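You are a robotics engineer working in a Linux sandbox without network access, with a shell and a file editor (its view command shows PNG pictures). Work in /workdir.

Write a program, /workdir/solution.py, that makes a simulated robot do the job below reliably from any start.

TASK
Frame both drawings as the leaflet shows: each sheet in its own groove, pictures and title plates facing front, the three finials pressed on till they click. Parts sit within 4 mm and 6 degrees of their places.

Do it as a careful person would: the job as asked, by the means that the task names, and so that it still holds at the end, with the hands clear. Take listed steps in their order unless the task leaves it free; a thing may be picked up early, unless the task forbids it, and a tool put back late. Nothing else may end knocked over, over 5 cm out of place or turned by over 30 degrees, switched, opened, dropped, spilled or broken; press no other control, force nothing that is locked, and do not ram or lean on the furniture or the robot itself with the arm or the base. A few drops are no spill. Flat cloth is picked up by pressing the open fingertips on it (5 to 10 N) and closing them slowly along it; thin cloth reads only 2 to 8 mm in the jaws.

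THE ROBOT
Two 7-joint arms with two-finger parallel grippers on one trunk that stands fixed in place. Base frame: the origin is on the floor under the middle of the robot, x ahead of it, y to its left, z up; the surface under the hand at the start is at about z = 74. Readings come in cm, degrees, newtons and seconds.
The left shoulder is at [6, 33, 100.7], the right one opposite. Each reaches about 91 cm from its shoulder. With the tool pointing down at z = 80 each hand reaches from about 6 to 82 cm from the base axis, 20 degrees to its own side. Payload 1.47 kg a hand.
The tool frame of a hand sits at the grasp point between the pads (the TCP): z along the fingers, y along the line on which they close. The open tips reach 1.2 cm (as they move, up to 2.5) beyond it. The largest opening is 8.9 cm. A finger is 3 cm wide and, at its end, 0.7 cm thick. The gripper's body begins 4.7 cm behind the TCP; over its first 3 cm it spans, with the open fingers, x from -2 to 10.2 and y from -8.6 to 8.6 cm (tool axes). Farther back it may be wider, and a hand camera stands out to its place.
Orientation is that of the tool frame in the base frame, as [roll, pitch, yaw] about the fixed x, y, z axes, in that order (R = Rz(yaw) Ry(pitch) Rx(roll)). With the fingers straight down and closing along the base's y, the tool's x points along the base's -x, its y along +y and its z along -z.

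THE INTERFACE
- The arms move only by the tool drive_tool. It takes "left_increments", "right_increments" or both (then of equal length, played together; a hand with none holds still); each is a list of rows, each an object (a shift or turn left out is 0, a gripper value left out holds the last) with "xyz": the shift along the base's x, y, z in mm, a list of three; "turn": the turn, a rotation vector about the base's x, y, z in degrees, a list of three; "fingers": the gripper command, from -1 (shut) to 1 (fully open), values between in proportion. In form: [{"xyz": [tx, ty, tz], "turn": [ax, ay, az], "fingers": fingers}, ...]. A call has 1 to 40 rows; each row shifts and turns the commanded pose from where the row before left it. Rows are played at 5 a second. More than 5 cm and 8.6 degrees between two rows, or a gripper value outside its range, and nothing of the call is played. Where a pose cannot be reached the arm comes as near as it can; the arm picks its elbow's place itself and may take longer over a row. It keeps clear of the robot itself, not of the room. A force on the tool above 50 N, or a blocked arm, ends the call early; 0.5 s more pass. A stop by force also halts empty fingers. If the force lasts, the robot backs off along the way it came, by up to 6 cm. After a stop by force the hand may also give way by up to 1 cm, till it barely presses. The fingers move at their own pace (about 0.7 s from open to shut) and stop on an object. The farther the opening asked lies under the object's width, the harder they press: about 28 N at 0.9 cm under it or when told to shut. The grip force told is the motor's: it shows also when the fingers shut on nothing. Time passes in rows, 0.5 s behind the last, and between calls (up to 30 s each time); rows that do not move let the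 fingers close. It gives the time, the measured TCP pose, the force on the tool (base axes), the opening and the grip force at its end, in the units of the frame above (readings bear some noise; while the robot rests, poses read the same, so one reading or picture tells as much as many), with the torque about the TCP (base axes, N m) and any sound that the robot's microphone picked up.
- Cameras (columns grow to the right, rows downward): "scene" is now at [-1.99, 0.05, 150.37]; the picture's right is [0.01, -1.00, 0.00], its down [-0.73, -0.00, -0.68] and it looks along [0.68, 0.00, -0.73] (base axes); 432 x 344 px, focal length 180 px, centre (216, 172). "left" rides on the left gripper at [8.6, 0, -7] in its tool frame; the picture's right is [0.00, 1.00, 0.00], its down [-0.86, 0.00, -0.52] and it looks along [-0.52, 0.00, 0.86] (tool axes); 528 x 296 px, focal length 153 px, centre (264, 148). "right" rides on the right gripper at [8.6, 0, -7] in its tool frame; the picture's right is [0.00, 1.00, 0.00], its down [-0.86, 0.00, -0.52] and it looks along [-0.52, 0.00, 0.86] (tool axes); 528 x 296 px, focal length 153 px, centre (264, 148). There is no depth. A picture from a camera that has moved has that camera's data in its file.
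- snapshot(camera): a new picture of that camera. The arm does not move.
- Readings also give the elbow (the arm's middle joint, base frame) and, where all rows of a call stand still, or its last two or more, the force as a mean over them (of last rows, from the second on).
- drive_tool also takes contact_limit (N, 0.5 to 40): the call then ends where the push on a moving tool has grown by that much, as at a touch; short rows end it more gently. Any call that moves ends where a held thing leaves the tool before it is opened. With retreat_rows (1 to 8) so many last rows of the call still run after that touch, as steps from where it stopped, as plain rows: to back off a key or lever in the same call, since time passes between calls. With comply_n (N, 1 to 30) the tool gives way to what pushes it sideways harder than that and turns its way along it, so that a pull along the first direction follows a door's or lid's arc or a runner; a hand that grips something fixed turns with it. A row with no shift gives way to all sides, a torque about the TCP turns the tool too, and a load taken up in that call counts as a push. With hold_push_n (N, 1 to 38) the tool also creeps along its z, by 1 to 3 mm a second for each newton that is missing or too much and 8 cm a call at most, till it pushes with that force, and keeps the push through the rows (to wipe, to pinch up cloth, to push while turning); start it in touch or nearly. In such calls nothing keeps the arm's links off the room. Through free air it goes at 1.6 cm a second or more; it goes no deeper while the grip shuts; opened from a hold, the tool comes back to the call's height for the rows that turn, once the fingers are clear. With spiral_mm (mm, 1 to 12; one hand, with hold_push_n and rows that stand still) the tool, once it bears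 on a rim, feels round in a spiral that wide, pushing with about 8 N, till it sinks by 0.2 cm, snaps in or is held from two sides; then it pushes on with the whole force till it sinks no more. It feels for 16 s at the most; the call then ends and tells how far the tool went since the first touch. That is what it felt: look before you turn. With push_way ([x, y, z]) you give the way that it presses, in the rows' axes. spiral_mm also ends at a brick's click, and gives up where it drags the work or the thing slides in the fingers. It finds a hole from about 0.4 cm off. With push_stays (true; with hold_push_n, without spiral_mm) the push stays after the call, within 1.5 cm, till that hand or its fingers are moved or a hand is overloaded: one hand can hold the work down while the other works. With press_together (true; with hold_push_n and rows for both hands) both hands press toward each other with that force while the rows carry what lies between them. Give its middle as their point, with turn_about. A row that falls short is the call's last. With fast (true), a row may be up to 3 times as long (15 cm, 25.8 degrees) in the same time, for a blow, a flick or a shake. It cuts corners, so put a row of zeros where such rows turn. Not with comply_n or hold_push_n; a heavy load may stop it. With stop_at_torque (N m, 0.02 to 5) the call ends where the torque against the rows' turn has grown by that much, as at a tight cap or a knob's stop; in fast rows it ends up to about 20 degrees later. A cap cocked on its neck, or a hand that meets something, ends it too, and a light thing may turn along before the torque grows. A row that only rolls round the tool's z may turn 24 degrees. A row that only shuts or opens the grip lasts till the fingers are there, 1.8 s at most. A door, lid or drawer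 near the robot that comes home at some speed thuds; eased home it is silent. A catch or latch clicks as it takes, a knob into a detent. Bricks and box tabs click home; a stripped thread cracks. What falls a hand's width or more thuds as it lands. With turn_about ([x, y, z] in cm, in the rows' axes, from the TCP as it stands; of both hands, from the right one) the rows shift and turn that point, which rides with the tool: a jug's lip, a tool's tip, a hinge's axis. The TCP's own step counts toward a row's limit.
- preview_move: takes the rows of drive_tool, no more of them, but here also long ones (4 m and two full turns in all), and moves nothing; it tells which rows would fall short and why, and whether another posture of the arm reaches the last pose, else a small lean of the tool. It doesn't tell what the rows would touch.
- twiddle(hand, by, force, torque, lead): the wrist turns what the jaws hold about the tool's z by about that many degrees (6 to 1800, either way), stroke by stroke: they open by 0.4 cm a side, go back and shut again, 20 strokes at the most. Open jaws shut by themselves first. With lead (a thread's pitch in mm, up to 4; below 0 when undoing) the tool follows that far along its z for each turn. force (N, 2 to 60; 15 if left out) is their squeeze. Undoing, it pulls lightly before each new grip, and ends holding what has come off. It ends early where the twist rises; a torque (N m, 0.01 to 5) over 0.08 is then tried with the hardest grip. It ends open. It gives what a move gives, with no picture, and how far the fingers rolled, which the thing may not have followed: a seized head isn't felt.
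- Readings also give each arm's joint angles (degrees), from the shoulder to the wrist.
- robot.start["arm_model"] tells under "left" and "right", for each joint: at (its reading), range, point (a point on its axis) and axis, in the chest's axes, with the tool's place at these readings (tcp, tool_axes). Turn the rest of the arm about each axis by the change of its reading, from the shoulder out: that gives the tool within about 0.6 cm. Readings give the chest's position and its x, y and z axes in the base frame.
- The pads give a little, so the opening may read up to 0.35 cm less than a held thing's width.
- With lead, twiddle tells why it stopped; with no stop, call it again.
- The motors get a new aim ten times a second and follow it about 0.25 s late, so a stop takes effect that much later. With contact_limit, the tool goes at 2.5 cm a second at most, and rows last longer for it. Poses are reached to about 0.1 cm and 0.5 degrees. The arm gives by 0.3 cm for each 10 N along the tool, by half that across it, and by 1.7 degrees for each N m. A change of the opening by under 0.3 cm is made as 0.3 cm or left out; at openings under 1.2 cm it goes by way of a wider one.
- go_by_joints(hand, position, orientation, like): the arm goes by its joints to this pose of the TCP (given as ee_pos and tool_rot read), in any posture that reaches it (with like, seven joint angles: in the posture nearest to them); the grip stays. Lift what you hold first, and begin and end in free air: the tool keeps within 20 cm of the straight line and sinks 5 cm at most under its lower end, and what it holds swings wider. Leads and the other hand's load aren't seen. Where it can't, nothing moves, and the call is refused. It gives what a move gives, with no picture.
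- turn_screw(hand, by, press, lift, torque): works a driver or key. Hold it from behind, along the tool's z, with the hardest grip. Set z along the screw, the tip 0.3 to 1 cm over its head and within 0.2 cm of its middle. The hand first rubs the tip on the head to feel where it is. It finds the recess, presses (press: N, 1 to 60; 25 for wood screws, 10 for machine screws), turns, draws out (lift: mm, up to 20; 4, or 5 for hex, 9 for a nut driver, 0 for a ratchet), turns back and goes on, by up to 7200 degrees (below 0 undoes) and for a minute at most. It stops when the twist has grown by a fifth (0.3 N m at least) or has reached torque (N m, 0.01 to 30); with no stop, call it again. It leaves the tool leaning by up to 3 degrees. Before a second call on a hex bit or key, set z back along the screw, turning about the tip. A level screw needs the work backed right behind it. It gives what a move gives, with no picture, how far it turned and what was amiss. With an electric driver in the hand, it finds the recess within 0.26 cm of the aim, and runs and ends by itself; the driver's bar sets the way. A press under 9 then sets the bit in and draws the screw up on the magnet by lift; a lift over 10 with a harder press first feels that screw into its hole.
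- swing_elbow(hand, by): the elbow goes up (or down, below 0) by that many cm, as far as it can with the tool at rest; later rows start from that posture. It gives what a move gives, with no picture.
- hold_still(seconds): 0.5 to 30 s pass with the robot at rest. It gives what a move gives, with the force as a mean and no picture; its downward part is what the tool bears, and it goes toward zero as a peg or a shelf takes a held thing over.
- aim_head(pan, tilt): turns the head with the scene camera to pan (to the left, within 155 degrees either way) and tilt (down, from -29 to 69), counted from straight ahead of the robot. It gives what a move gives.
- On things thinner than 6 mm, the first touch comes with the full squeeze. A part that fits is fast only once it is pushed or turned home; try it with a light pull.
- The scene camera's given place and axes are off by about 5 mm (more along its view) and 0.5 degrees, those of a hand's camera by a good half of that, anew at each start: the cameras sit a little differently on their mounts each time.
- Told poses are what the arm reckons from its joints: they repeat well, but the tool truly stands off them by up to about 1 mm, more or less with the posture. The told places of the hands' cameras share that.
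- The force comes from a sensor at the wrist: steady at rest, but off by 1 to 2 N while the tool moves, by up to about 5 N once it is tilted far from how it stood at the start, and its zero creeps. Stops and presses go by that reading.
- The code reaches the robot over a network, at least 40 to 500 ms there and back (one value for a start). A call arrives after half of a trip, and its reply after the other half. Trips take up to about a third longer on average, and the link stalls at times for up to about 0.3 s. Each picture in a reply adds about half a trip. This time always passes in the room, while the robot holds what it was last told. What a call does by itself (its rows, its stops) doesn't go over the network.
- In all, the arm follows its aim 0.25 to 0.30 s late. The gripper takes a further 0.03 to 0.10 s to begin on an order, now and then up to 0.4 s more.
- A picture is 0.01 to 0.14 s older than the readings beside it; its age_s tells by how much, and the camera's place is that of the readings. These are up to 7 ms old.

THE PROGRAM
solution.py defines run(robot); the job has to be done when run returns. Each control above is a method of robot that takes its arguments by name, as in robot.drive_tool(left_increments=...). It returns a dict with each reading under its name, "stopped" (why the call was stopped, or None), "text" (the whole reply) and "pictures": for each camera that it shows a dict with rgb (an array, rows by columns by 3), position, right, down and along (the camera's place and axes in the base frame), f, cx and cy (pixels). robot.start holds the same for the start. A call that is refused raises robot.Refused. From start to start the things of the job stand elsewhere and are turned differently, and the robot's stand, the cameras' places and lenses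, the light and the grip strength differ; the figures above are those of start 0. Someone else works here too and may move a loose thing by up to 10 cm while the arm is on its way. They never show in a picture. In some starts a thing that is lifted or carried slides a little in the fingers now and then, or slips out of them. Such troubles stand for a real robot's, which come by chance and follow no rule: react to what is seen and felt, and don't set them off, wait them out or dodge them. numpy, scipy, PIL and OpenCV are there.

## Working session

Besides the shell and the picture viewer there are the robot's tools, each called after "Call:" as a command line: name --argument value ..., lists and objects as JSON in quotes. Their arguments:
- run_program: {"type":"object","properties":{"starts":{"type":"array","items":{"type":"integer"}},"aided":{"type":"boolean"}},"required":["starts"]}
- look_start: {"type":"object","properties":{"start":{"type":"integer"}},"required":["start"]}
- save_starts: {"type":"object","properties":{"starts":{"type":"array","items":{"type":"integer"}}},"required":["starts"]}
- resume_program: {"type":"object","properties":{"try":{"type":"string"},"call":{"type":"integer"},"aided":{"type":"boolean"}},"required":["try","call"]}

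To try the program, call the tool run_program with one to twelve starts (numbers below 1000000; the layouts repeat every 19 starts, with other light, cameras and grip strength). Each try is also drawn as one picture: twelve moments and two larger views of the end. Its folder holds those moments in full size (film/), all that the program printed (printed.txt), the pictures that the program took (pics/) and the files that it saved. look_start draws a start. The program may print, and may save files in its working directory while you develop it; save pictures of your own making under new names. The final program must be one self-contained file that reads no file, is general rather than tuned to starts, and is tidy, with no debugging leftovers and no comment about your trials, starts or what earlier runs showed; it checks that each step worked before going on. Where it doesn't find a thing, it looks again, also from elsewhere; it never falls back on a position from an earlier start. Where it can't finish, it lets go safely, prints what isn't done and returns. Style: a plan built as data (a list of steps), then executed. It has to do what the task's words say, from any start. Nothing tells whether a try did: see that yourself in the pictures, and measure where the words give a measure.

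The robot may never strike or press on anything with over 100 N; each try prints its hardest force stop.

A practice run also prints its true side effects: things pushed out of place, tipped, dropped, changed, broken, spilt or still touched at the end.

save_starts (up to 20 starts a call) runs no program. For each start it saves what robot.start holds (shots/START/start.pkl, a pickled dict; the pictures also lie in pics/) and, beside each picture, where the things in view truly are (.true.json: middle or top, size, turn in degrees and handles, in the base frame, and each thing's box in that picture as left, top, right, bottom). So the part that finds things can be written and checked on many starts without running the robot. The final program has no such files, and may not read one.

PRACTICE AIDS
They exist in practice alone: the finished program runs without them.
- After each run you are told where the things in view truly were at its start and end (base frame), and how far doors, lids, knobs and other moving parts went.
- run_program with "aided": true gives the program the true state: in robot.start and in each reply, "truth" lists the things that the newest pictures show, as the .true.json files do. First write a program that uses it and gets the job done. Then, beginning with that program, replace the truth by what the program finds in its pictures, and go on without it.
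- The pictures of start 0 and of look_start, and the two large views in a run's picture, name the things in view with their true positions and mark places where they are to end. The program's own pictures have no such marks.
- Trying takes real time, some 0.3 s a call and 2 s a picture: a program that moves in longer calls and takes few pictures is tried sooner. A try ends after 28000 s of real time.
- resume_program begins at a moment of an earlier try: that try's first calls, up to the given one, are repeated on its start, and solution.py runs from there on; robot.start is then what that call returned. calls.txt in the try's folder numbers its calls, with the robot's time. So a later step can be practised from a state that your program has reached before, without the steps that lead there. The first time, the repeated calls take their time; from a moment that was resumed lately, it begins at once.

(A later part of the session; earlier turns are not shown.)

```bash
cd /workdir && cat src/a_base.py src/b_arm.py src/c_shapes.py
```

```text
"""Builds the standing double picture frame of the leaflet.

Lengths are in cm and angles in degrees; poses are 4 x 4 matrices in the base frame.
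"""
import contextlib
import functools
import itertools
from collections import namedtuple

import cv2
import numpy as np
from scipy import sparse
from scipy.sparse.csgraph import dijkstra
from scipy.spatial import ConvexHull
from scipy.spatial.transform import Rotation

# ---------------------------------------------------------------------------- poses

X, Y, Z = np.eye(3)
SAME = np.eye(4)


class Trouble(Exception):
    """Something did not go as planned; the step at hand may be tried again."""


class Slipped(Trouble):
    """The thing in the hand is gone."""


class Blocked(Trouble):
    """Trying again at once is no use; other steps may clear the way."""


def unit(v):
    v = np.asarray(v, float)
    return v / np.linalg.norm(v)


def pose(place=(0, 0, 0), axes=None):
    result = np.eye(4)
    result[:3, 3] = place
    if axes is not None:
        result[:3, :3] = axes
    return result


def shift(x=0.0, y=0.0, z=0.0):
    return pose((x, y, z))


def spin(axis, degrees):
    return pose(axes=Rotation.from_rotvec(unit(axis) * degrees, degrees=True).as_matrix())


def inverse(a):
    return pose(-a[:3, :3].T @ a[:3, 3], a[:3, :3].T)


def apply(a, points):
    return np.asarray(points, float) @ a[:3, :3].T + a[:3, 3]


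def moved(a, by):
    return pose(a[:3, 3] + by, a[:3, :3])


def at_height(a, z):
    return moved(a, Z * (z - a[2, 3]))


def levelled(a, z):
    """The pose that stands upright at a height, where and as turned as the given one."""
    return at_height(pose(a[:3, 3]) @ spin(Z, bearing(a[:3, 0])), z)


def twist(six):
    """The pose of a shift (three values) and a rotation vector in degrees (three more), or many such poses."""
    result = np.tile(SAME, np.shape(six)[:-1] + (1, 1))
    result[..., :3, 3] = six[..., :3]
    result[..., :3, :3] = Rotation.from_rotvec(six[..., 3:], degrees=True).as_matrix()
    return result


def untwist(a):
    return np.r_[a[:3, 3], Rotation.from_matrix(a[:3, :3]).as_rotvec(degrees=True)]


def between(a, b):
    """The shift and the turn, in base axes, that lead from pose a to pose b."""
    return b[:3, 3] - a[:3, 3], Rotation.from_matrix(b[:3, :3] @ a[:3, :3].T).as_rotvec(degrees=True)


def apart(a, b):
    return tuple(float(np.linalg.norm(part)) for part in between(a, b))


def blend(a, b, share):
    way, turn = between(a, b)
    return pose(a[:3, 3] + share * way, Rotation.from_rotvec(share * turn, degrees=True).as_matrix() @ a[:3, :3])


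def wrap(degrees):
    return (degrees + 180.0) % 360.0 - 180.0


def bearing(v):
    return float(np.degrees(np.arctan2(v[1], v[0])))


def heading(degrees):
    return np.array([np.cos(np.radians(degrees)), np.sin(np.radians(degrees)), 0.0])


def frame(place, z, x):
    """The pose at a place with this z axis and its x axis as near to x as can be."""
    z = unit(z)
    x = unit(x - z * np.dot(x, z))
    return pose(place, np.column_stack([x, np.cross(z, x), z]))


def pointing_down(place, camera_side, lean=0.0):
    """A tool pose with the camera toward a bearing and the fingers leaning that way too."""
    return frame(place, -Z, heading(camera_side)) @ spin(Y, lean)


# ---------------------------------------------------------------------------- arms

FULL_OPENING = 8.9
ROW_SHIFT, ROW_TURN, MOST_ROWS = 4.0, 8.0, 40
ARM_LENGTH, WRIST_BACK, WRIST_ASIDE = 63.6, 24.7, 7.6


def tip_reach(opening):
    """How far the fingertips stand beyond the TCP."""
    return float(np.interp(opening, [0, 1, 2, 3, 4, 6, 7.5, 8.9], [2.45, 2.52, 2.54, 2.5, 2.42, 2.13, 1.76, 1.24]))


class Chain:
    """The joints of one arm, to tell beforehand what it reaches."""

    def __init__(self, start, side):
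        model = start["arm_model"][side]
        chest = pose(start["chest position"], np.array(start["chest axes"]).T)
        self.rest = np.array(model["at"])
        self.low, self.high = (np.array(model["range"], float) + (2, -2)).T
        self.low[3] = 35.0
        self.points = apply(chest, model["point"])
        self.axes = np.array([unit(chest[:3, :3] @ axis) for axis in model["axis"]])
        axes = Rotation.from_matrix(np.array(model["tool_axes"]).T).as_matrix()
        self.tool = chest @ pose(model["tcp"], axes)

    def forward(self, joints):
        """The tool's pose, and a point and the direction of each joint's axis."""
        turns = Rotation.from_rotvec(self.axes * (joints - self.rest)[:, None], degrees=True).as_matrix()
        link, points, axes = np.eye(4), [], []
        for point, axis, turn in zip(self.points, self.axes, turns):
            points.append(apply(link, point))
            axes.append(link[:3, :3] @ axis)
            link = link @ pose(point - turn @ point, turn)
        return link @ self.tool, np.array(points), np.array(axes)

    def solve(self, goal, joints):
        """Joint angles near the given ones that reach the goal and come no nearer to their stops, or None."""
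        joints = np.array(joints, float)
        low, high = np.minimum(self.low, joints), np.maximum(self.high, joints)
        for _ in range(40):
            tool, points, axes = self.forward(joints)
            way, turn = between(tool, goal)
            if np.linalg.norm(way) < 0.05 and np.linalg.norm(turn) < 0.2:
                return joints
            slope = np.vstack([np.radians(np.cross(axes, tool[:3, 3] - points)).T, 0.3 * axes.T])
            for _ in range(2):
                step = slope.T @ np.linalg.solve(slope @ slope.T + 2e-4 * np.eye(6), np.r_[way, 0.3 * turn])
                slope[:, ((joints <= low) & (step < 0)) | ((joints >= high) & (step > 0))] = 0
            joints = np.clip(joints + step * min(1.0, 25.0 / max(np.abs(step).max(), 1.0)), low, high)
        return None

    def follow(self, path, joints, leap=40):
        """The joint angles at the end of a path, or None where the arm does not go along it smoothly."""
        most_roll, least_wrist = max(75, abs(joints[2]) + 10), min(4, joints[5] - 5)
        for goal in path:
            before, joints = joints, self.solve(goal, joints)
            if joints is None or np.abs(joints - before).max() > leap or abs(joints[2]) > most_roll or joints[5] < least_wrist:
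                return None
        return joints

    def within_reach(self, goal):
        """The goal, with the tool leaning outward as far as the arm needs that."""
        for _ in range(20):
            arm = apply(goal, -WRIST_BACK * Z) - self.points[0]
            along = arm @ goal[:3, 2]
            if np.hypot(along, np.sqrt(arm @ arm - along ** 2) - WRIST_ASIDE) < ARM_LENGTH:
                break
            goal = pose(goal[:3, 3], (spin(np.cross(arm, Z), 1.5) @ goal)[:3, :3])
        return goal


def strain(joints):
    """How awkward a posture is."""
    _, _, roll, elbow, twirl, wrist, last = np.abs(joints)
    excess = np.array([roll - 30, elbow - 138, 50 - elbow, (twirl - 50) / 2, 30 - joints[5], wrist - 135, (last - 150) / 3])
    return 0.4 * excess.clip(0).sum() + 0.03 * (excess[[1, 4, 6]].clip(0) ** 2).sum() + max(last - 166, 0)


def lean(tool):
    return float(np.degrees(np.arccos(np.clip(-tool[2, 2], -1, 1))))


def stations(start, *goals, pace=ROW_SHIFT, sweep=ROW_TURN):
    """Poses a row apart on straight lines through the goals."""
    path = []
    for goal in goals:
        way, turn = apart(start, goal)
        count = max(1, int(np.ceil(way / pace - 1e-3)), int(np.ceil(turn / sweep - 1e-3)))
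        path += [blend(start, goal, (i + 1) / count) for i in range(count)]
        start = goal
    return path


def rows_along(path):
    return [{"xyz": (10 * way).tolist(), "turn": turn.tolist()} for way, turn in map(between, path, path[1:])]


class Hand:
    """One arm with its gripper. It keeps count of the pose that it was last told."""

    def __init__(self, link, side):
        self.link, self.side = link, side
        self.sign = 1 if side == "left" else -1
        self.chain = Chain(link.robot.start, side)
        self.aim = self.pose
        self.park = pointing_down((34, 42 * self.sign, 110), 90 * self.sign)
        self.rest = self.chain.solve(self.park, (-18, -35, 0, 126, 0, 89, 72))

    def reading(self, name):
        return np.array(self.link.last[f"{self.side}_{name}"], float)

    @property
    def pose(self):
        return pose(self.reading("ee_pos"), Rotation.from_euler("xyz", self.reading("tool_rot"), degrees=True).as_matrix())

    @property
    def opening(self):
        return float(self.reading("opening"))

    @property
    def joints(self):
        return self.reading("joint angles")

    @property
    def force(self):
        return self.reading("contact_force")

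    def drive(self, rows, **options):
        reply = self.link.call("drive_tool", **{f"{self.side}_increments": rows}, **options)
        if reply["stopped"] and "left the tool" in reply["stopped"]:
            self.link.call("hold_still", seconds=1.0)
            self.aim = self.pose
            raise Slipped(f"the {self.side} hand lost what it held")
        return reply["stopped"]

    def move(self, *goals, pace=ROW_SHIFT, opening=None, rest=0, **options):
        """Goes through the goals on straight lines; tells whether something stopped it."""
        path = [self.aim] + stations(self.aim, *goals, pace=pace, sweep=min(5 * pace, ROW_TURN))
        path += [path[-1]] * rest
        for first in range(0, len(path) - 1, MOST_ROWS):
            part = path[first:first + MOST_ROWS + 1]
            rows = rows_along(part)
            if opening is not None:
                rows[0]["fingers"] = 2 * opening / FULL_OPENING - 1
            if self.drive(rows, **options):
                fine = [blend(a, b, share) for a, b in zip(part, part[1:]) for share in np.linspace(0, 1, 21)]
                self.aim = min(fine, key=lambda p: np.dot(apart(p, self.pose), (1.0, 0.05)))
                return True
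            self.aim = part[-1]
        return False

    def gets_along(self, path):
        """Whether the robot itself expects to keep to a path."""
        marks = [self.aim] + path[::-int(np.ceil(len(path) / MOST_ROWS))][::-1]
        return f"{self.side} hand would fall short" not in self.link.ask("preview_move", **{f"{self.side}_increments": rows_along(marks)})

    def corrected(self, goal):
        """The pose to tell the hand so that it comes to the goal, given by how much it misses its aim now."""
        return goal @ inverse(self.pose) @ self.aim

    def nudge(self, by, **options):
        return self.move(moved(self.aim, by), **options)

    def fingers(self, opening):
        self.drive([{"fingers": 2 * opening / FULL_OPENING - 1}])

    def swing(self, joints):
        goal = self.chain.forward(np.array(joints, float))[0]
        self.link.call("go_by_joints", hand=self.side, position=goal[:3, 3].tolist(), like=list(map(float, joints)),
                       orientation=Rotation.from_matrix(goal[:3, :3]).as_euler("xyz", degrees=True).tolist())
        self.aim = goal

    def swing_home(self):
        """Goes to the park by the joints, which sets the posture anew. A twisted arm unwinds stretched out."""
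        try:
            self.swing(self.rest)
        except Trouble:
            for joints in np.linspace(self.joints, self.rest, 3):
                self.swing((joints[0], 18, joints[2], 68, 0, 94, joints[6]))
            self.swing(self.rest)


class Link:
    """The robot with its last readings and the sounds heard since they were last asked for."""

    def __init__(self, robot):
        self.robot, self.last, self.sounds = robot, robot.start, []

    def ask(self, name, **arguments):
        try:
            return getattr(self.robot, name)(**arguments)
        except self.robot.Refused as refusal:
            raise Trouble(f"{name} was refused: {refusal}") from refusal

    def call(self, name, **arguments):
        self.last = self.ask(name, **arguments)
        if self.last.get("heard"):
            self.sounds.append(str(self.last["heard"]))
        return self.last

    def heard(self, sound):
        sounds, self.sounds = self.sounds, []
        return any(sound in one for one in sounds)


# ---------------------------------------------------------------------------- shapes

Placed = namedtuple("Placed", "shape pose")


class Solid:
    """A convex lump. Each edge is a row of its two ends and the normals of its two faces."""

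    def __init__(self, corners):
        self.corners = np.array(corners, float)
        hull = ConvexHull(self.corners)
        normals = hull.equations[:, :3]
        self.planes = np.unique(hull.equations.round(5), axis=0)
        self.low, self.high = self.corners.min(axis=0), self.corners.max(axis=0)
        self.edges = np.array([[*self.corners[np.delete(hull.simplices[face], k)], normals[face], normals[other]]
                               for face, others in enumerate(hull.neighbors) for k, other in enumerate(others)
                               if face < other and normals[face] @ normals[other] < 0.9999])

    def distance(self, points):
        """Roughly how far points lie outside; below zero inside."""
        return (points @ self.planes[:, :3].T + self.planes[:, 3]).max(axis=-1)

    def hides(self, eye, points):
        """Which points lie behind or inside it, seen from the eye."""
        at_eye = self.planes[:, :3] @ eye + self.planes[:, 3] + 0.02
        at_point = points @ self.planes[:, :3].T + self.planes[:, 3] + 0.02
        with np.errstate(divide="ignore", invalid="ignore"):
            crossing = at_eye / (at_eye - at_point)
        enters = np.where(at_point < at_eye, crossing, 0.0).max(axis=1)
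        leaves = np.where(at_point > at_eye, crossing, 1.0).min(axis=1)
        return (enters < leaves) & ~((at_eye > 0) & (at_point > 0)).any(axis=1)


def corners(xs, ys, zs):
    return np.array(list(itertools.product(xs, ys, zs)), float)


def box(width, depth, bottom, top, x=0.0, y=0.0):
    return Solid(corners((x - width / 2, x + width / 2), (y - depth / 2, y + depth / 2), (bottom, top)))


def circle(x, y, z, radius, count=12):
    return np.array([(x, y, z) + radius * heading(360 * i / count) for i in range(count)])


def oblong(x, y, z, width, depth):
    return np.array([(x + i * width / 2, y + j * depth / 2, z) for i, j in ((-1, -1), (1, -1), (1, 1), (-1, 1))])


def turned(*rings):
    """A round solid about z, from rings given as (height, radius)."""
    return Solid(np.vstack([circle(0, 0, z, radius, 16) for z, radius in rings]))


class Shape:
    """Solids, each with the name of its colour, and the rims of the holes in their top faces."""

    def __init__(self, *pieces, holes=()):
        self.colours, self.solids = zip(*pieces)
        rims = [[a, b, Z, Z] for hole in holes for a, b in zip(hole, np.roll(hole, 1, axis=0))]
        self.edges = np.vstack([solid.edges for solid in self.solids] + [np.reshape(rims, (-1, 4, 3))])
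        self.corners = np.vstack([solid.corners for solid in self.solids])
        self.low, self.high = self.corners.min(axis=0), self.corners.max(axis=0)
        self.middle = (self.low + self.high) / 2
        self.radius = np.linalg.norm(self.high - self.low) / 2
        self.flat = (self.high - self.low).min() < 0.5

    def distance(self, points):
        return np.min([solid.distance(points) for solid in self.solids], axis=0)

    def bulk(self):
        """For tests of clearance: sixteen corners of each solid, and the directions of all faces."""
        lumps = [solid if len(solid.corners) <= 16 else Solid(corners(*zip(solid.low, solid.high))) for solid in self.solids]
        normals = np.vstack([solid.planes[:, :3] for solid in lumps])
        normals = np.unique((normals * np.sign(normals @ (1, 0.01, 0.1))[:, None]).round(3), axis=0)
        return np.array([np.resize(solid.corners, (16, 3)) for solid in lumps]), normals

    def filling(self):
        """Points spread through the solids that have the shape's main colour."""
        points = np.random.default_rng(0).uniform(self.low, self.high, (600, 3))
        main = [solid.distance(points) for colour, solid in zip(self.colours, self.solids) if colour == self.colours[0]]
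        return points[np.min(main, axis=0) < 0][:80]

    def halo(self):
        """Points a little outside its outline as seen from the front."""
        points = np.random.default_rng(0).uniform(self.low - 1.2, self.high + 1.2, (1200, 3)) * (1, 0, 1)
        return points[abs(self.distance(points) - 0.8) < 0.4][:50]


TABLE, TABLE_FRONT, TABLE_BACK, TABLE_SIDE, SAFE_SIDE = 74.0, 23.0, 85.0, 66.0, 58.5
POST_PITCH, POST_LINE, POST_HEIGHT, PIN_HEIGHT = 12.2, 1.4, 13.6, 2.1
SHEET_WIDTH, SHEET_HEIGHT, SHEET_THICKNESS, GROOVE_PITCH = 10.8, 13.5, 0.3, 0.62
PLATE_LINE, RAIL_THICKNESS = -3.1, 1.2

# Each shape has its origin where it bears on what carries it; its front is its -y side.
PLINTH = Shape(("walnut", box(29.0, 9.2, -2.25, 0)),
               holes=[oblong(i * POST_PITCH, POST_LINE, 0, 1.3, 1.9) for i in (-1, 0, 1)]
               + [oblong(i * POST_PITCH / 2, PLATE_LINE, 0, 5.8, 0.45) for i in (-1, 1)])
POST = Shape(("walnut", box(2.2, 3.0, 0, POST_HEIGHT)), ("walnut", box(1.2, 1.8, -1.5, 0)),
             ("beech", turned((POST_HEIGHT, 0.4), (POST_HEIGHT + PIN_HEIGHT, 0.4))))
RAIL = Shape(("walnut", box(27.2, 3.2, 0, RAIL_THICKNESS)),
             holes=[circle(i * POST_PITCH, 0, RAIL_THICKNESS, 0.5) for i in (-1, 0, 1)])
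FINIAL = Shape(("gold", turned((0, 0.84), (1.15, 0.84))),
               ("gold", turned((1.36, 0.55), (1.69, 0.84), (2.14, 0.95), (2.59, 0.84), (3.0, 0.4))))
LEAFLET = Shape(("paper", box(48, 0.5, 0, 32)))
TUFT = Shape(("cloth", box(3, 3, -1, 1)))


def sheet(colour):
    return Shape((colour, box(SHEET_WIDTH, SHEET_THICKNESS, 0, SHEET_HEIGHT)))


def window_mount(border=1.5):
    inner = SHEET_WIDTH - 2 * border
    sides = [box(border, SHEET_THICKNESS, 0, SHEET_HEIGHT, x=i * (SHEET_WIDTH - border) / 2) for i in (-1, 1)]
    bars = [box(inner, SHEET_THICKNESS, z, z + border) for z in (0, SHEET_HEIGHT - border)]
    return Shape(*[("green", solid) for solid in sides + bars])


def title_plate(colour):
    return Shape((colour, box(5.6, 0.3, -1.0, 1.8)))


SHEET_SLOTS = {"drawing": -10.5, "mount": -6.0, "pane": -1.5, "backing": 3.0}


def rack(sign):
    slots = [oblong(x, 6 * sign, 0, 0.4, 11.0) for x in SHEET_SLOTS.values()]
    return Shape(("beech", box(27.7, 24.9, -1.65, 0)), holes=slots)


@functools.cache
def gripper(opening):
    """The fingers, their links, the body and the camera, in the tool's frame."""
    half, tip = opening / 2, tip_reach(opening)
    solids = []
    for side in (-1, 1):
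        solids += [Solid(corners((-1.5, 1.5), (side * half, side * (half + 0.7)), (tip - 3.7, tip))),
                   Solid(corners((-1.5, 1.5), (side * half, side * (half + 1.35)), (tip - 3.7, tip - 1.3))),
                   Solid(np.vstack([corners((-1.5, 1.5), (side * half, side * (half + 2.0)), (tip - 3.5,)),
                                    corners((-1.5, 1.5), (side * 0.3, side * (half / 2 + 5.9)), (-4.7, -6.0))]))]
    solids += [Solid(np.vstack([corners((-2.3, 2.3), (-4.5, 4.5), (-4.7,)), corners((-3.3, 3.3), (-5.2, 5.2), (-7, -14))])),
               box(2.5, 3.8, -14, -8.5, x=-4.25), box(3.0, 3.0, -10, -6.4, x=9.6), box(8.0, 3.0, -12, -9, x=6)]
    return Shape(*[("black", solid) for solid in solids])


@functools.cache
def limb(length):
    return Shape(("white", turned((-4, 6.0), (length + 4, 6.0))))


def limbs(chain, joints):
    """The upper arm, the forearm and the wrist as placed shapes."""
    tool, points, _ = chain.forward(joints)
    ends = [points[0], points[3], points[4], apply(tool, -19 * Z)]
    return [Placed(limb(round(np.linalg.norm(b - a))), frame(a, b - a, X + Y + Z / 7)) for a, b in zip(ends, ends[1:])]


def screened(eye, points, things):
    """Which points lie behind these placed shapes, seen from the eye."""
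    rays = points - eye
    rays /= np.linalg.norm(rays, axis=1, keepdims=True)
    result = np.zeros(len(points), bool)
    for shape, at in things:
        to_middle = apply(at, shape.middle) - eye
        near = np.flatnonzero(to_middle @ to_middle - (rays @ to_middle) ** 2 < shape.radius ** 2)
        if len(near):
            back = inverse(at)
            local_eye, local = apply(back, eye), apply(back, points[near])
            for colour, solid in zip(shape.colours, shape.solids):
                if colour != "glass" and solid.distance(local_eye) > 0:
                    result[near] |= solid.hides(local_eye, local)
    return result


class Obstacles:
    """Placed shapes, each solid taken as the box around it."""

    def __init__(self, things):
        self.frames = np.array([at @ pose((s.low + s.high) / 2) for shape, at in things for s in shape.solids])
        self.halves = np.array([(s.high - s.low) / 2 for shape, _ in things for s in shape.solids])

    def gap(self, shape, at, most=4.0):
        """How far a shape at this pose keeps from all of them; below zero where it overlaps one."""
        local = inverse(at) @ self.frames
        outside = np.abs(np.einsum("mji,mj->mi", local[:, :3, :3], shape.middle - local[:, :3, 3])) - self.halves
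        near = np.linalg.norm(outside.clip(0), axis=1) < shape.radius + most
        if not near.any():
            return most
        lumps, normals = shape.bulk
        sides, middles = local[near, :3, :3].transpose(0, 2, 1), local[near, :3, 3]
        crossed = np.cross(sides[:, :, None], np.eye(3)).reshape(-1, 9, 3) + 1e-6
        axes = np.concatenate([sides, crossed, np.broadcast_to(normals, (len(sides),) + normals.shape)], axis=1)
        axes = axes / np.linalg.norm(axes, axis=2, keepdims=True)
        extent = (np.abs(axes @ sides.transpose(0, 2, 1)) * self.halves[near, None]).sum(axis=2)
        spans = (lumps @ axes.reshape(-1, 3).T - np.einsum("maj,mj->ma", axes, middles).ravel())
        apartness = np.maximum(spans.min(axis=1), -spans.max(axis=1)).reshape(-1, *extent.shape) - extent
        return min(most, float(apartness.max(axis=2).min()))


class Body:
    """A thing of the job. Its place is kept relative to what carries it: another body, a hand or nothing."""

    def __init__(self, name, shape, place=None, carrier=None):
        self.name, self.shape, self.place, self.carrier = name, shape, place, carrier
        self.complaints, self.shunned = 0, []

    @property
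    def known(self):
        return self.place is not None and getattr(self.carrier, "known", True)

    @property
    def pose(self):
        return self.place if self.carrier is None else self.carrier.pose @ self.place

    @property
    def middle(self):
        return apply(self.pose, self.shape.middle)

    @property
    def placed(self):
        return Placed(self.shape, self.pose)

    def failures(self, hand, tool):
        """The cost of a tool pose that has been tried on it in vain."""
        return 15 * sum(one is hand and np.dot(apart(tool, bad), (1, 0.1)) < 1.2 for one, bad in self.shunned)

    def put(self, at, carrier=None):
        self.place, self.carrier = at if carrier is None else inverse(carrier.pose) @ at, carrier
```

```bash
cd /workdir && cat src/l_sheets.py src/z_plan.py
```

```text
# ---------------------------------------------------------------------------- parts that cannot be gripped as they lie

FINGERTIP, FINGER_GIVE, BITE, RAISED, STAND_OFF = 0.7, 0.35, 1.5, 62.0, 2.5

# path: tool poses from free air to the grip
Lift = namedtuple("Lift", "path opening hold pried")


class Edge:
    """The top edge of a lying sheet. It is raised about the hinge: a frame on the lower face at the
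    sheet's foot, with z toward the top and y out of the upper face."""

    def __init__(self, at, aside, camera):
        self.at, self.camera = at, camera
        self.hinge = at @ (SAME if at[2, 1] > 0 else HALF_TURN) @ shift(aside, -SHEET_THICKNESS / 2)
        self.slope = np.degrees(np.arctan2(self.hinge[2, 2], self.hinge[2, 1]))

    def tool(self, slope, pitch, depth, gap, opening, above=0.0):
        """The tool at a pitch, with the edge at a slope, `depth` inside the fingertips and `gap` over the lower pad."""
        corner = self.hinge @ spin(X, self.slope - slope) @ shift(0, above, SHEET_HEIGHT)
        return corner @ spin(X, slope - pitch) @ spin(Y, 180) @ shift(0, opening / 2 - gap, depth - tip_reach(opening)) @ self.camera

    def ending(self, path, slope, opening, pried=False):
        grip = self.tool(slope, slope, BITE, (opening - SHEET_THICKNESS) / 2, opening)
        raised = self.hinge @ spin(X, self.slope - slope) @ inverse(self.hinge) @ self.at
        return Lift(path + [grip], opening, Hold(inverse(raised) @ grip, SHEET_THICKNESS, 2.2, 0), pried)

    def scoop(self, pitch, depth, opening=3.0):
        """With one finger under an edge that is off the ground, and up with it."""
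        hook = [self.tool(self.slope, pitch, inside, 0.25, opening) for inside in (depth - 3.5, depth)]
        arc = [self.tool(*angles, depth, 0.0, opening) for angles in np.linspace((self.slope + 3, pitch), (RAISED - 6, RAISED), 9)]
        return self.ending(hook + arc, RAISED, opening)

    def pry(self, away, opening=4.0):
        """A flat sheet is pushed against a rack and up with the back of one finger, and sinks onto the other."""
        def pushing(slope, depth=0.0, beyond=0.0):
            pitch = np.interp(slope, (10, 80), (90, 55))
            return self.tool(slope, pitch, depth, opening + FINGERTIP + beyond, opening, SHEET_THICKNESS / 2)

        path = [pushing(0, depth, away + 1.5) for depth in (-2.5, 0)] + [pushing(slope) for slope in np.linspace(0, 80, 33)]
        return self.ending(path + [moved(path[-1], 0.6 * Z)], RAISED + 8, opening, True)


def rack_sides(shop):
    """The poses of a sheet that lies on the table with its foot against the middle of a side of a rack."""
    return [levelled(rack.pose, TABLE + SHEET_THICKNESS / 2) @ spin(Z, 90 * quarter) @ frame(rack.shape.high[quarter % 2] * X, X, Y)
            for rack in shop.racks.values() for quarter in range(4)]


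def facing_like(at, other):
    return at if at[2, 1] * other[2, 1] > 0 else at @ HALF_TURN


def lies_flat(part, at):
    return part.kind.holds is SHEET_HOLDS and apply(at, part.shape.corners)[:, 2].max() < TABLE + 0.9


def lifts(shop, part, lying):
    """The ways to raise a sheet that lies at a pose, each with what speaks against it."""
    for at, camera in itertools.product(ways_up(part, lying), (SAME, HALF_TURN)):
        if lies_flat(part, at):
            for side in rack_sides(shop):
                along, _, away = apply(inverse(side) @ at, SHEET_HEIGHT * Z) - SHEET_HEIGHT * Z
                if abs(along) < 9.5 and -0.5 < away < 2 * STAND_OFF and at[:3, 2] @ side[:3, 2] > 0.98:
                    yield 0, Edge(facing_like(side @ shift(along), at), 0, camera).pry(away)
        elif at[2, 2] > -0.05 and abs(at[2, 0]) < 0.2:
            for aside, pitch, depth in itertools.product(both_ways(0, 2.5), (55, 45, 35), (1.2, 0.8)):
                yield 3 * abs(aside) + 0.2 * (55 - pitch) + 15 * (1.2 - depth), Edge(at, aside, camera).scoop(pitch, depth)


def effort_along(hand, lift, obstacles):
    """What speaks against the path of a lift; infinite where the gripper has no room or the arm fails."""
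    marks = lift.path[:2] + lift.path[2:-1:len(lift.path) // 8] + lift.path[-1:]
    gaps = []
    for tool in marks + [moved(marks[0], z * Z) for z in RISES[1:]]:
        gaps.append(obstacles.gap(gripper(lift.opening), tool))
        if gaps[-1] < 0.1 or lean(tool) > MOST_LEAN:
            return np.inf
    ends = [(joints, hand.chain.follow(marks, joints)) for joints in postures(hand, marks[0], obstacles)]
    return min((max(strain(first), strain(last)) for first, last in ends if last is not None), default=np.inf) + 3 / np.mean(gaps)


def best_lift(shop, part, lying):
    """The cost, the hand's carry and the lift by which a sheet that lies at a pose best gets to its seat."""
    best = (np.inf, None, None)
    for hand in shop.hands.values():
        seat = seat_stance(shop, hand, part)
        for cost, lift in sorted(lifts(shop, part, lying), key=lambda pair: pair[0]):
            if cost < best[0]:
                cost += part.failures(hand, lift.path[-1]) + effort_along(hand, lift, seat.obstacles)
            if cost < best[0] and cost + seat.grasp(lift.hold).cost < best[0]:
                grasp = seat.grasp(lift.hold)
                best = (cost + grasp.cost, Carry(cost, hand, lift.hold, lift.path[-1], grasp.tool), lift)
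    return best


def raise_sheet(shop, part, carry, lift):
    """Raises the top edge of a lying sheet and grips it."""
    hand, path = carry.hand, lift.path
    part.shunned.append((hand, path[-1]))
    travel(shop, hand, above(shop, hand, moved(path[0], -3 * Z), lift.opening), lift.opening, path[1::8] + path[-1:])
    hand.move(path[0], rest=1)
    if lift.pried:
        if not hand.move(hand.corrected(moved(path[1], -0.6 * Z)), pace=0.2, contact_limit=1.5):
            hand.nudge(0.7 * Z, rest=1)
        error = between(path[1], hand.pose)[0] * Z + FINGER_GIVE * unit(between(path[1], path[2])[0])
        path = [moved(tool, error) for tool in path]
    told = [*map(hand.corrected, path)]
    blocked = hand.move(*told[1:3], pace=0.4, contact_limit=8) or hand.move(*told[3:-1], pace=1.0, rest=3, contact_limit=12)
    if not blocked:
        hand.move(told[-1], pace=0.8, contact_limit=6)
        hand.fingers(0)
        if abs(hand.opening - SHEET_THICKNESS) < 0.18:
            part.take_up(carry, inverse(carry.hold.tool), (0.3, 2.5))
            part.gripped = shift(z=-0.4) @ part.place
            hand.nudge(2.0 * Z, pace=0.7)
            return
    hand.move(above(shop, hand, hand.aim, lift.opening), opening=lift.opening, pace=0.7)
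    raise Trouble(f"the {part.name} could not be raised")


def courses_to_rack(shop, part, floor):
    """The best ways over the table to where a flat sheet is pried up, each with what speaks against it."""
    goals = [floor.state(facing_like(side @ shift(along, 0, STAND_OFF), at) @ inverse(at) @ part.pose)
             for side in rack_sides(shop) for along in both_ways(0, 4, 7) for at in ways_up(part, part.pose)]
    best = np.inf
    for length, course in floor.courses([goal for goal in goals if floor.room(goal) > 1.0]):
        if 0.3 * length > best + 12:
            break
        cost = 0.3 * length + best_lift(shop, part, course[-1])[0]
        best = min(best, cost)
        yield cost, course


def courses_off(shop, part, floor):
    """The straight ways on which a part comes clear of what it rests on, each with what speaks against it."""
    others = Obstacles(shop.things(part))
    least = min(others.gap(part.shape, part.pose), 0) - 0.2
    for way in map(heading, bearing(max(part.pose[:3, :3].T, key=lambda axis: np.hypot(*axis[:2]))) + np.arange(0, 360, 15)):
        course = [moved(part.pose, step * way) for step in range(25)]
        course = list(itertools.takewhile(lambda at: others.gap(part.shape, at) > least, course))
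        costs = [steps + 10 * max(3 - floor.room(floor.state(at)), 0) for steps, at in enumerate(course)][4:]
        if costs:
            yield min(costs), course[:5 + np.argmin(costs)]


def courses_up(shop, part, floor):
    """The way on which the foot of a leaning sheet is pushed under its top, so that this stands out over what it leans on."""
    overhang = 2 * max((out for out, _ in edges_of(part)), key=lambda out: out[2]) * (1, 1, 0)
    if 2.2 < np.linalg.norm(overhang) < 8:
        yield 0, [moved(part.pose, step) for step in np.linspace(0, overhang - 1.4 * unit(overhang), 4)]


def edges_of(part):
    """For each edge of a flat part, the step from its middle to the edge and the edge's direction."""
    (across, up), (width, height) = part.pose[:3, ::2][:, :2].T, (part.shape.high - part.shape.low)[::2]
    return [(end * size / 2 * axis, other) for axis, other, size in ((across, up, width), (up, across, height)) for end in (-1, 1)]


def fingertips_at(spot, side, tilt, opening, way=None):
    """The tool pose with the lowest corners of the fingertips on a spot or, given a way, a little short of it."""
    tool = pointing_down((0, 0, 0), side, tilt)
    tips = apply(tool, corners((-1.5, 1.5), both_ways(opening / 2 + FINGERTIP), [tip_reach(opening)]))
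    low = tips[tips[:, 2] < tips[:, 2].min() + 0.1].mean(axis=0)
    return moved(tool, spot - low - (0 if way is None else (((tips - low) @ way).max() + 0.8) * way))


def pushing_holds(shop, part, way):
    """Ways to set the fingertips behind the edge of a flat part that trails as it moves along a way."""
    out, along = min(edges_of(part), key=lambda edge: edge[0] @ way / np.linalg.norm(edge[0]))
    ahead, spot, itself = unit(-out * (1, 1, 0)), part.middle + out, Obstacles([part.placed])
    ground = shop.ground(circle(*spot - 1.5 * ahead, 1.0))[:, 2].max() + 0.1
    styles = [(0.0, (90, -90), 6), (0.0, (0, 180), 10)]
    if abs(along[2]) < 0.3 and part.shape.radius > 8:
        styles.append((6.0, (0, 180), 0))
    for (opening, sides, cost), z, tilt in itertools.product(styles, {ground, max(ground, spot[2] - 1)}, both_ways(0, 15, 30)):
        for side in sides:
            tool = fingertips_at(np.r_[spot[:2], z], bearing(ahead) + side, tilt, opening, ahead)
            if ahead @ way > 0.9 and min(itself.gap(gripper(opening), moved(tool, rise * Z)) for rise in RISES) > 0.2:
                yield Hold(inverse(part.pose) @ tool, 0.0, opening, cost + 0.2 * abs(tilt) + 2 * (z - ground) + 150 * (1 - ahead @ way))


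def pressing_holds(part, course):
    """Ways to press on a part. A sheet is pressed with the corners of the open fingertips, best at its high end and
    where they stay on it as they creep; anything else with the shut fingertips."""
    size, back = part.shape.high - part.shape.low, inverse(part.pose)
    if part.kind.holds is not SHEET_HOLDS:
        for share, side, tilt in itertools.product(both_ways(0.05, 0.22), range(0, 360, 30), both_ways(8, 30, 45)):
            spot = part.middle + share * size.max() * part.pose[:3, size.argmax()] + size.min() / 2 * Z
            spot -= part.shape.flat * tilt / 60 * heading(side)
            yield Hold(back @ fingertips_at(spot, side, tilt, 0.0), size.min(), 0.0, 20 + 20 * abs(share) + 0.1 * abs(tilt))
        return
    for (out, along), share, opening in itertools.product(edges_of(part), (0.2, 0.55, 0.87), (FULL_OPENING, 5.0)):
        spots = apply(back, part.middle + share * out + np.outer((-1, 1), along) * (opening + FINGERTIP) / 2)
        if abs(part.pose[2, 1]) > 0.8 and abs(along[2]) < 0.1 and part.shape.distance(spots).max() < 0:
            steps = np.array([apply(inverse(a) @ b, spots) - spots for a, b in zip(course, course[1:])])
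            crept = spots + 1.5 * steps / np.linalg.norm(steps + 1e-6, axis=2, keepdims=True) * (1, 0, 1)
            cost = 25 + 30 * (part.shape.distance(crept) > 0).mean() + 2 * (FULL_OPENING - opening)
            cost += 6 * (part.middle[2] - TABLE) - 8 * share * out[2]
            for side, tilt in itertools.product((0, 180), both_ways(8, 25)):
                tool = fingertips_at(part.middle + share * out + size.min() / 2 * Z, bearing(out) + side, tilt, opening)
                yield Hold(back @ tool, size.min(), opening, cost + 0.3 * abs(tilt))


def best_slide(shop, part):
    """How best to slide a part: a flat sheet to a rack, a steep one more upright; or else into the open."""
    floor, best, plans = Floor(shop, part, shop.cloth), Shove(np.inf), [courses_off]
    if lies_flat(part, part.pose):
        plans.insert(int(floor.room(floor.state(part.pose)) < 0.7), courses_to_rack)
    elif part.kind.holds is SHEET_HOLDS and abs(part.pose[2, 1]) < 0.6:
        plans.insert(0, courses_up)
    for courses in plans:
        for cost, course in sorted(courses(shop, part, floor), key=lambda pair: pair[0]):
            if cost < best.cost:
                touches = [*pressing_holds(part, course)]
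                if part.shape.flat and courses is not courses_to_rack:
                    touches += pushing_holds(shop, part, unit(between(course[0], course[-1])[0]))
                shove = best_shove(shop, part, course, touches, best.cost - cost)
                best = best if shove.hand is None else shove._replace(cost=shove.cost + cost)
        if best.hand is not None:
            break
    return best


def drag(shop, part):
    """Slides a part under the fingertips or before them."""
    _, hand, hold, course = best_slide(shop, part)
    if hand is None:
        raise Blocked(f"the {part.name} cannot be moved as it lies")
    tools, pressed = [at @ hold.tool for at in (*course, blend(*course[-2:], 1 + FINGER_GIVE))], hold.width > 0
    part.shunned.append((hand, tools[0]))
    travel(shop, hand, above(shop, hand, tools[0], hold.opening), hold.opening, tools[::4])
    touched = hand.move(hand.corrected(moved(tools[0], -(2.0 if pressed else 0.5) * Z)), pace=0.3, contact_limit=1.5)
    with contextlib.suppress(Slipped):
        if pressed:
            hand.move(*[at_height(tool, hand.aim[2, 3]) for tool in tools[:1] * 3 + tools], pace=0.8, hold_push_n=5, push_way=[0, 0, -1])
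            hand.aim = hand.pose
        else:
            hand.nudge((0.1 if touched else 0.5) * Z, rest=1)
            hand.nudge(between(tools[0], tools[-1])[0], pace=0.5, contact_limit=3.5)
        hand.nudge(1.5 * Z)
    part.put(course[-1])
    hand.move(above(shop, hand, hand.aim, hold.opening))


def recover(shop, part):
    """Raises a lying sheet, or slides a part that cannot be gripped to a better place."""
    cost, carry, lift = best_lift(shop, part, part.pose) if part.kind.holds is SHEET_HOLDS else (np.inf, None, None)
    if cost < AWKWARD:
        raise_sheet(shop, part, carry, lift)
    else:
        drag(shop, part)


# ---------------------------------------------------------------------------- the plan

Step = namedtuple("Step", "stage words action arguments")
TRIES, ROUNDS = 4, 3


def clear_hands(shop):
    for hand in shop.hands.values():
        park(shop, hand)


def make_plan():
    """The steps in the leaflet's order. Those of one stage may be done in any order."""
    def stage(kind, places, action=fit_part):
        return [Step(kind, f"fit the {place} {kind}", action, (f"{place} {kind}",)) for place in places]

    return [Step("survey", "find the kit", survey, ()),
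            Step("plinth", "set the plinth ready", bring_plinth, ()),
            *stage("post", ("left", "right", "middle")),
            *stage("backing", SIGNS),
            *stage("drawing", SIGNS),
            *stage("mount", SIGNS),
            *stage("pane", SIGNS),
            *stage("rail", ("top",)),
            *stage("finial", ("right", "left", "middle"), press_finial),
            *stage("title plate", SIGNS),
            Step("end", "take the hands clear", clear_hands, ())]


def regain(shop):
    """After trouble: takes the hands out of the way and looks for what has been moved."""
    for hand in shop.hands.values():
        hand.aim = hand.pose
        for part in shop.carried_by(hand):
            if hand.opening < 0.12:
                part.lose()
    clear_hands(shop)
    find_stands(shop)


def empty_hands(shop):
    """Puts down what a hand still holds and takes the hands clear."""
    with contextlib.suppress(Trouble):
        for part in shop.parts.values():
            if part.held:
                put_aside(shop, part.carrier, part)
        clear_hands(shop)


def attempt(shop, step):
    """Does one step, trying again after trouble; tells whether it is done."""
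    for _ in range(TRIES):
        try:
            step.action(shop, *step.arguments)
            return True
        except Trouble as trouble:
            print(f"{step.words}: {trouble}")
            if isinstance(trouble, Blocked):
                break
        with contextlib.suppress(Trouble):
            regain(shop)
    empty_hands(shop)
    return False


def run(robot):
    shop, waiting = Shop(robot), make_plan()
    while waiting:
        stage = [step for step in waiting if step.stage == waiting[0].stage]
        for step in stage * ROUNDS:
            if step in waiting and attempt(shop, step):
                waiting.remove(step)
        if any(step in waiting for step in stage):
            print("Not done: " + "; ".join(step.words for step in waiting))
            return
    print("The frame is built.")
```

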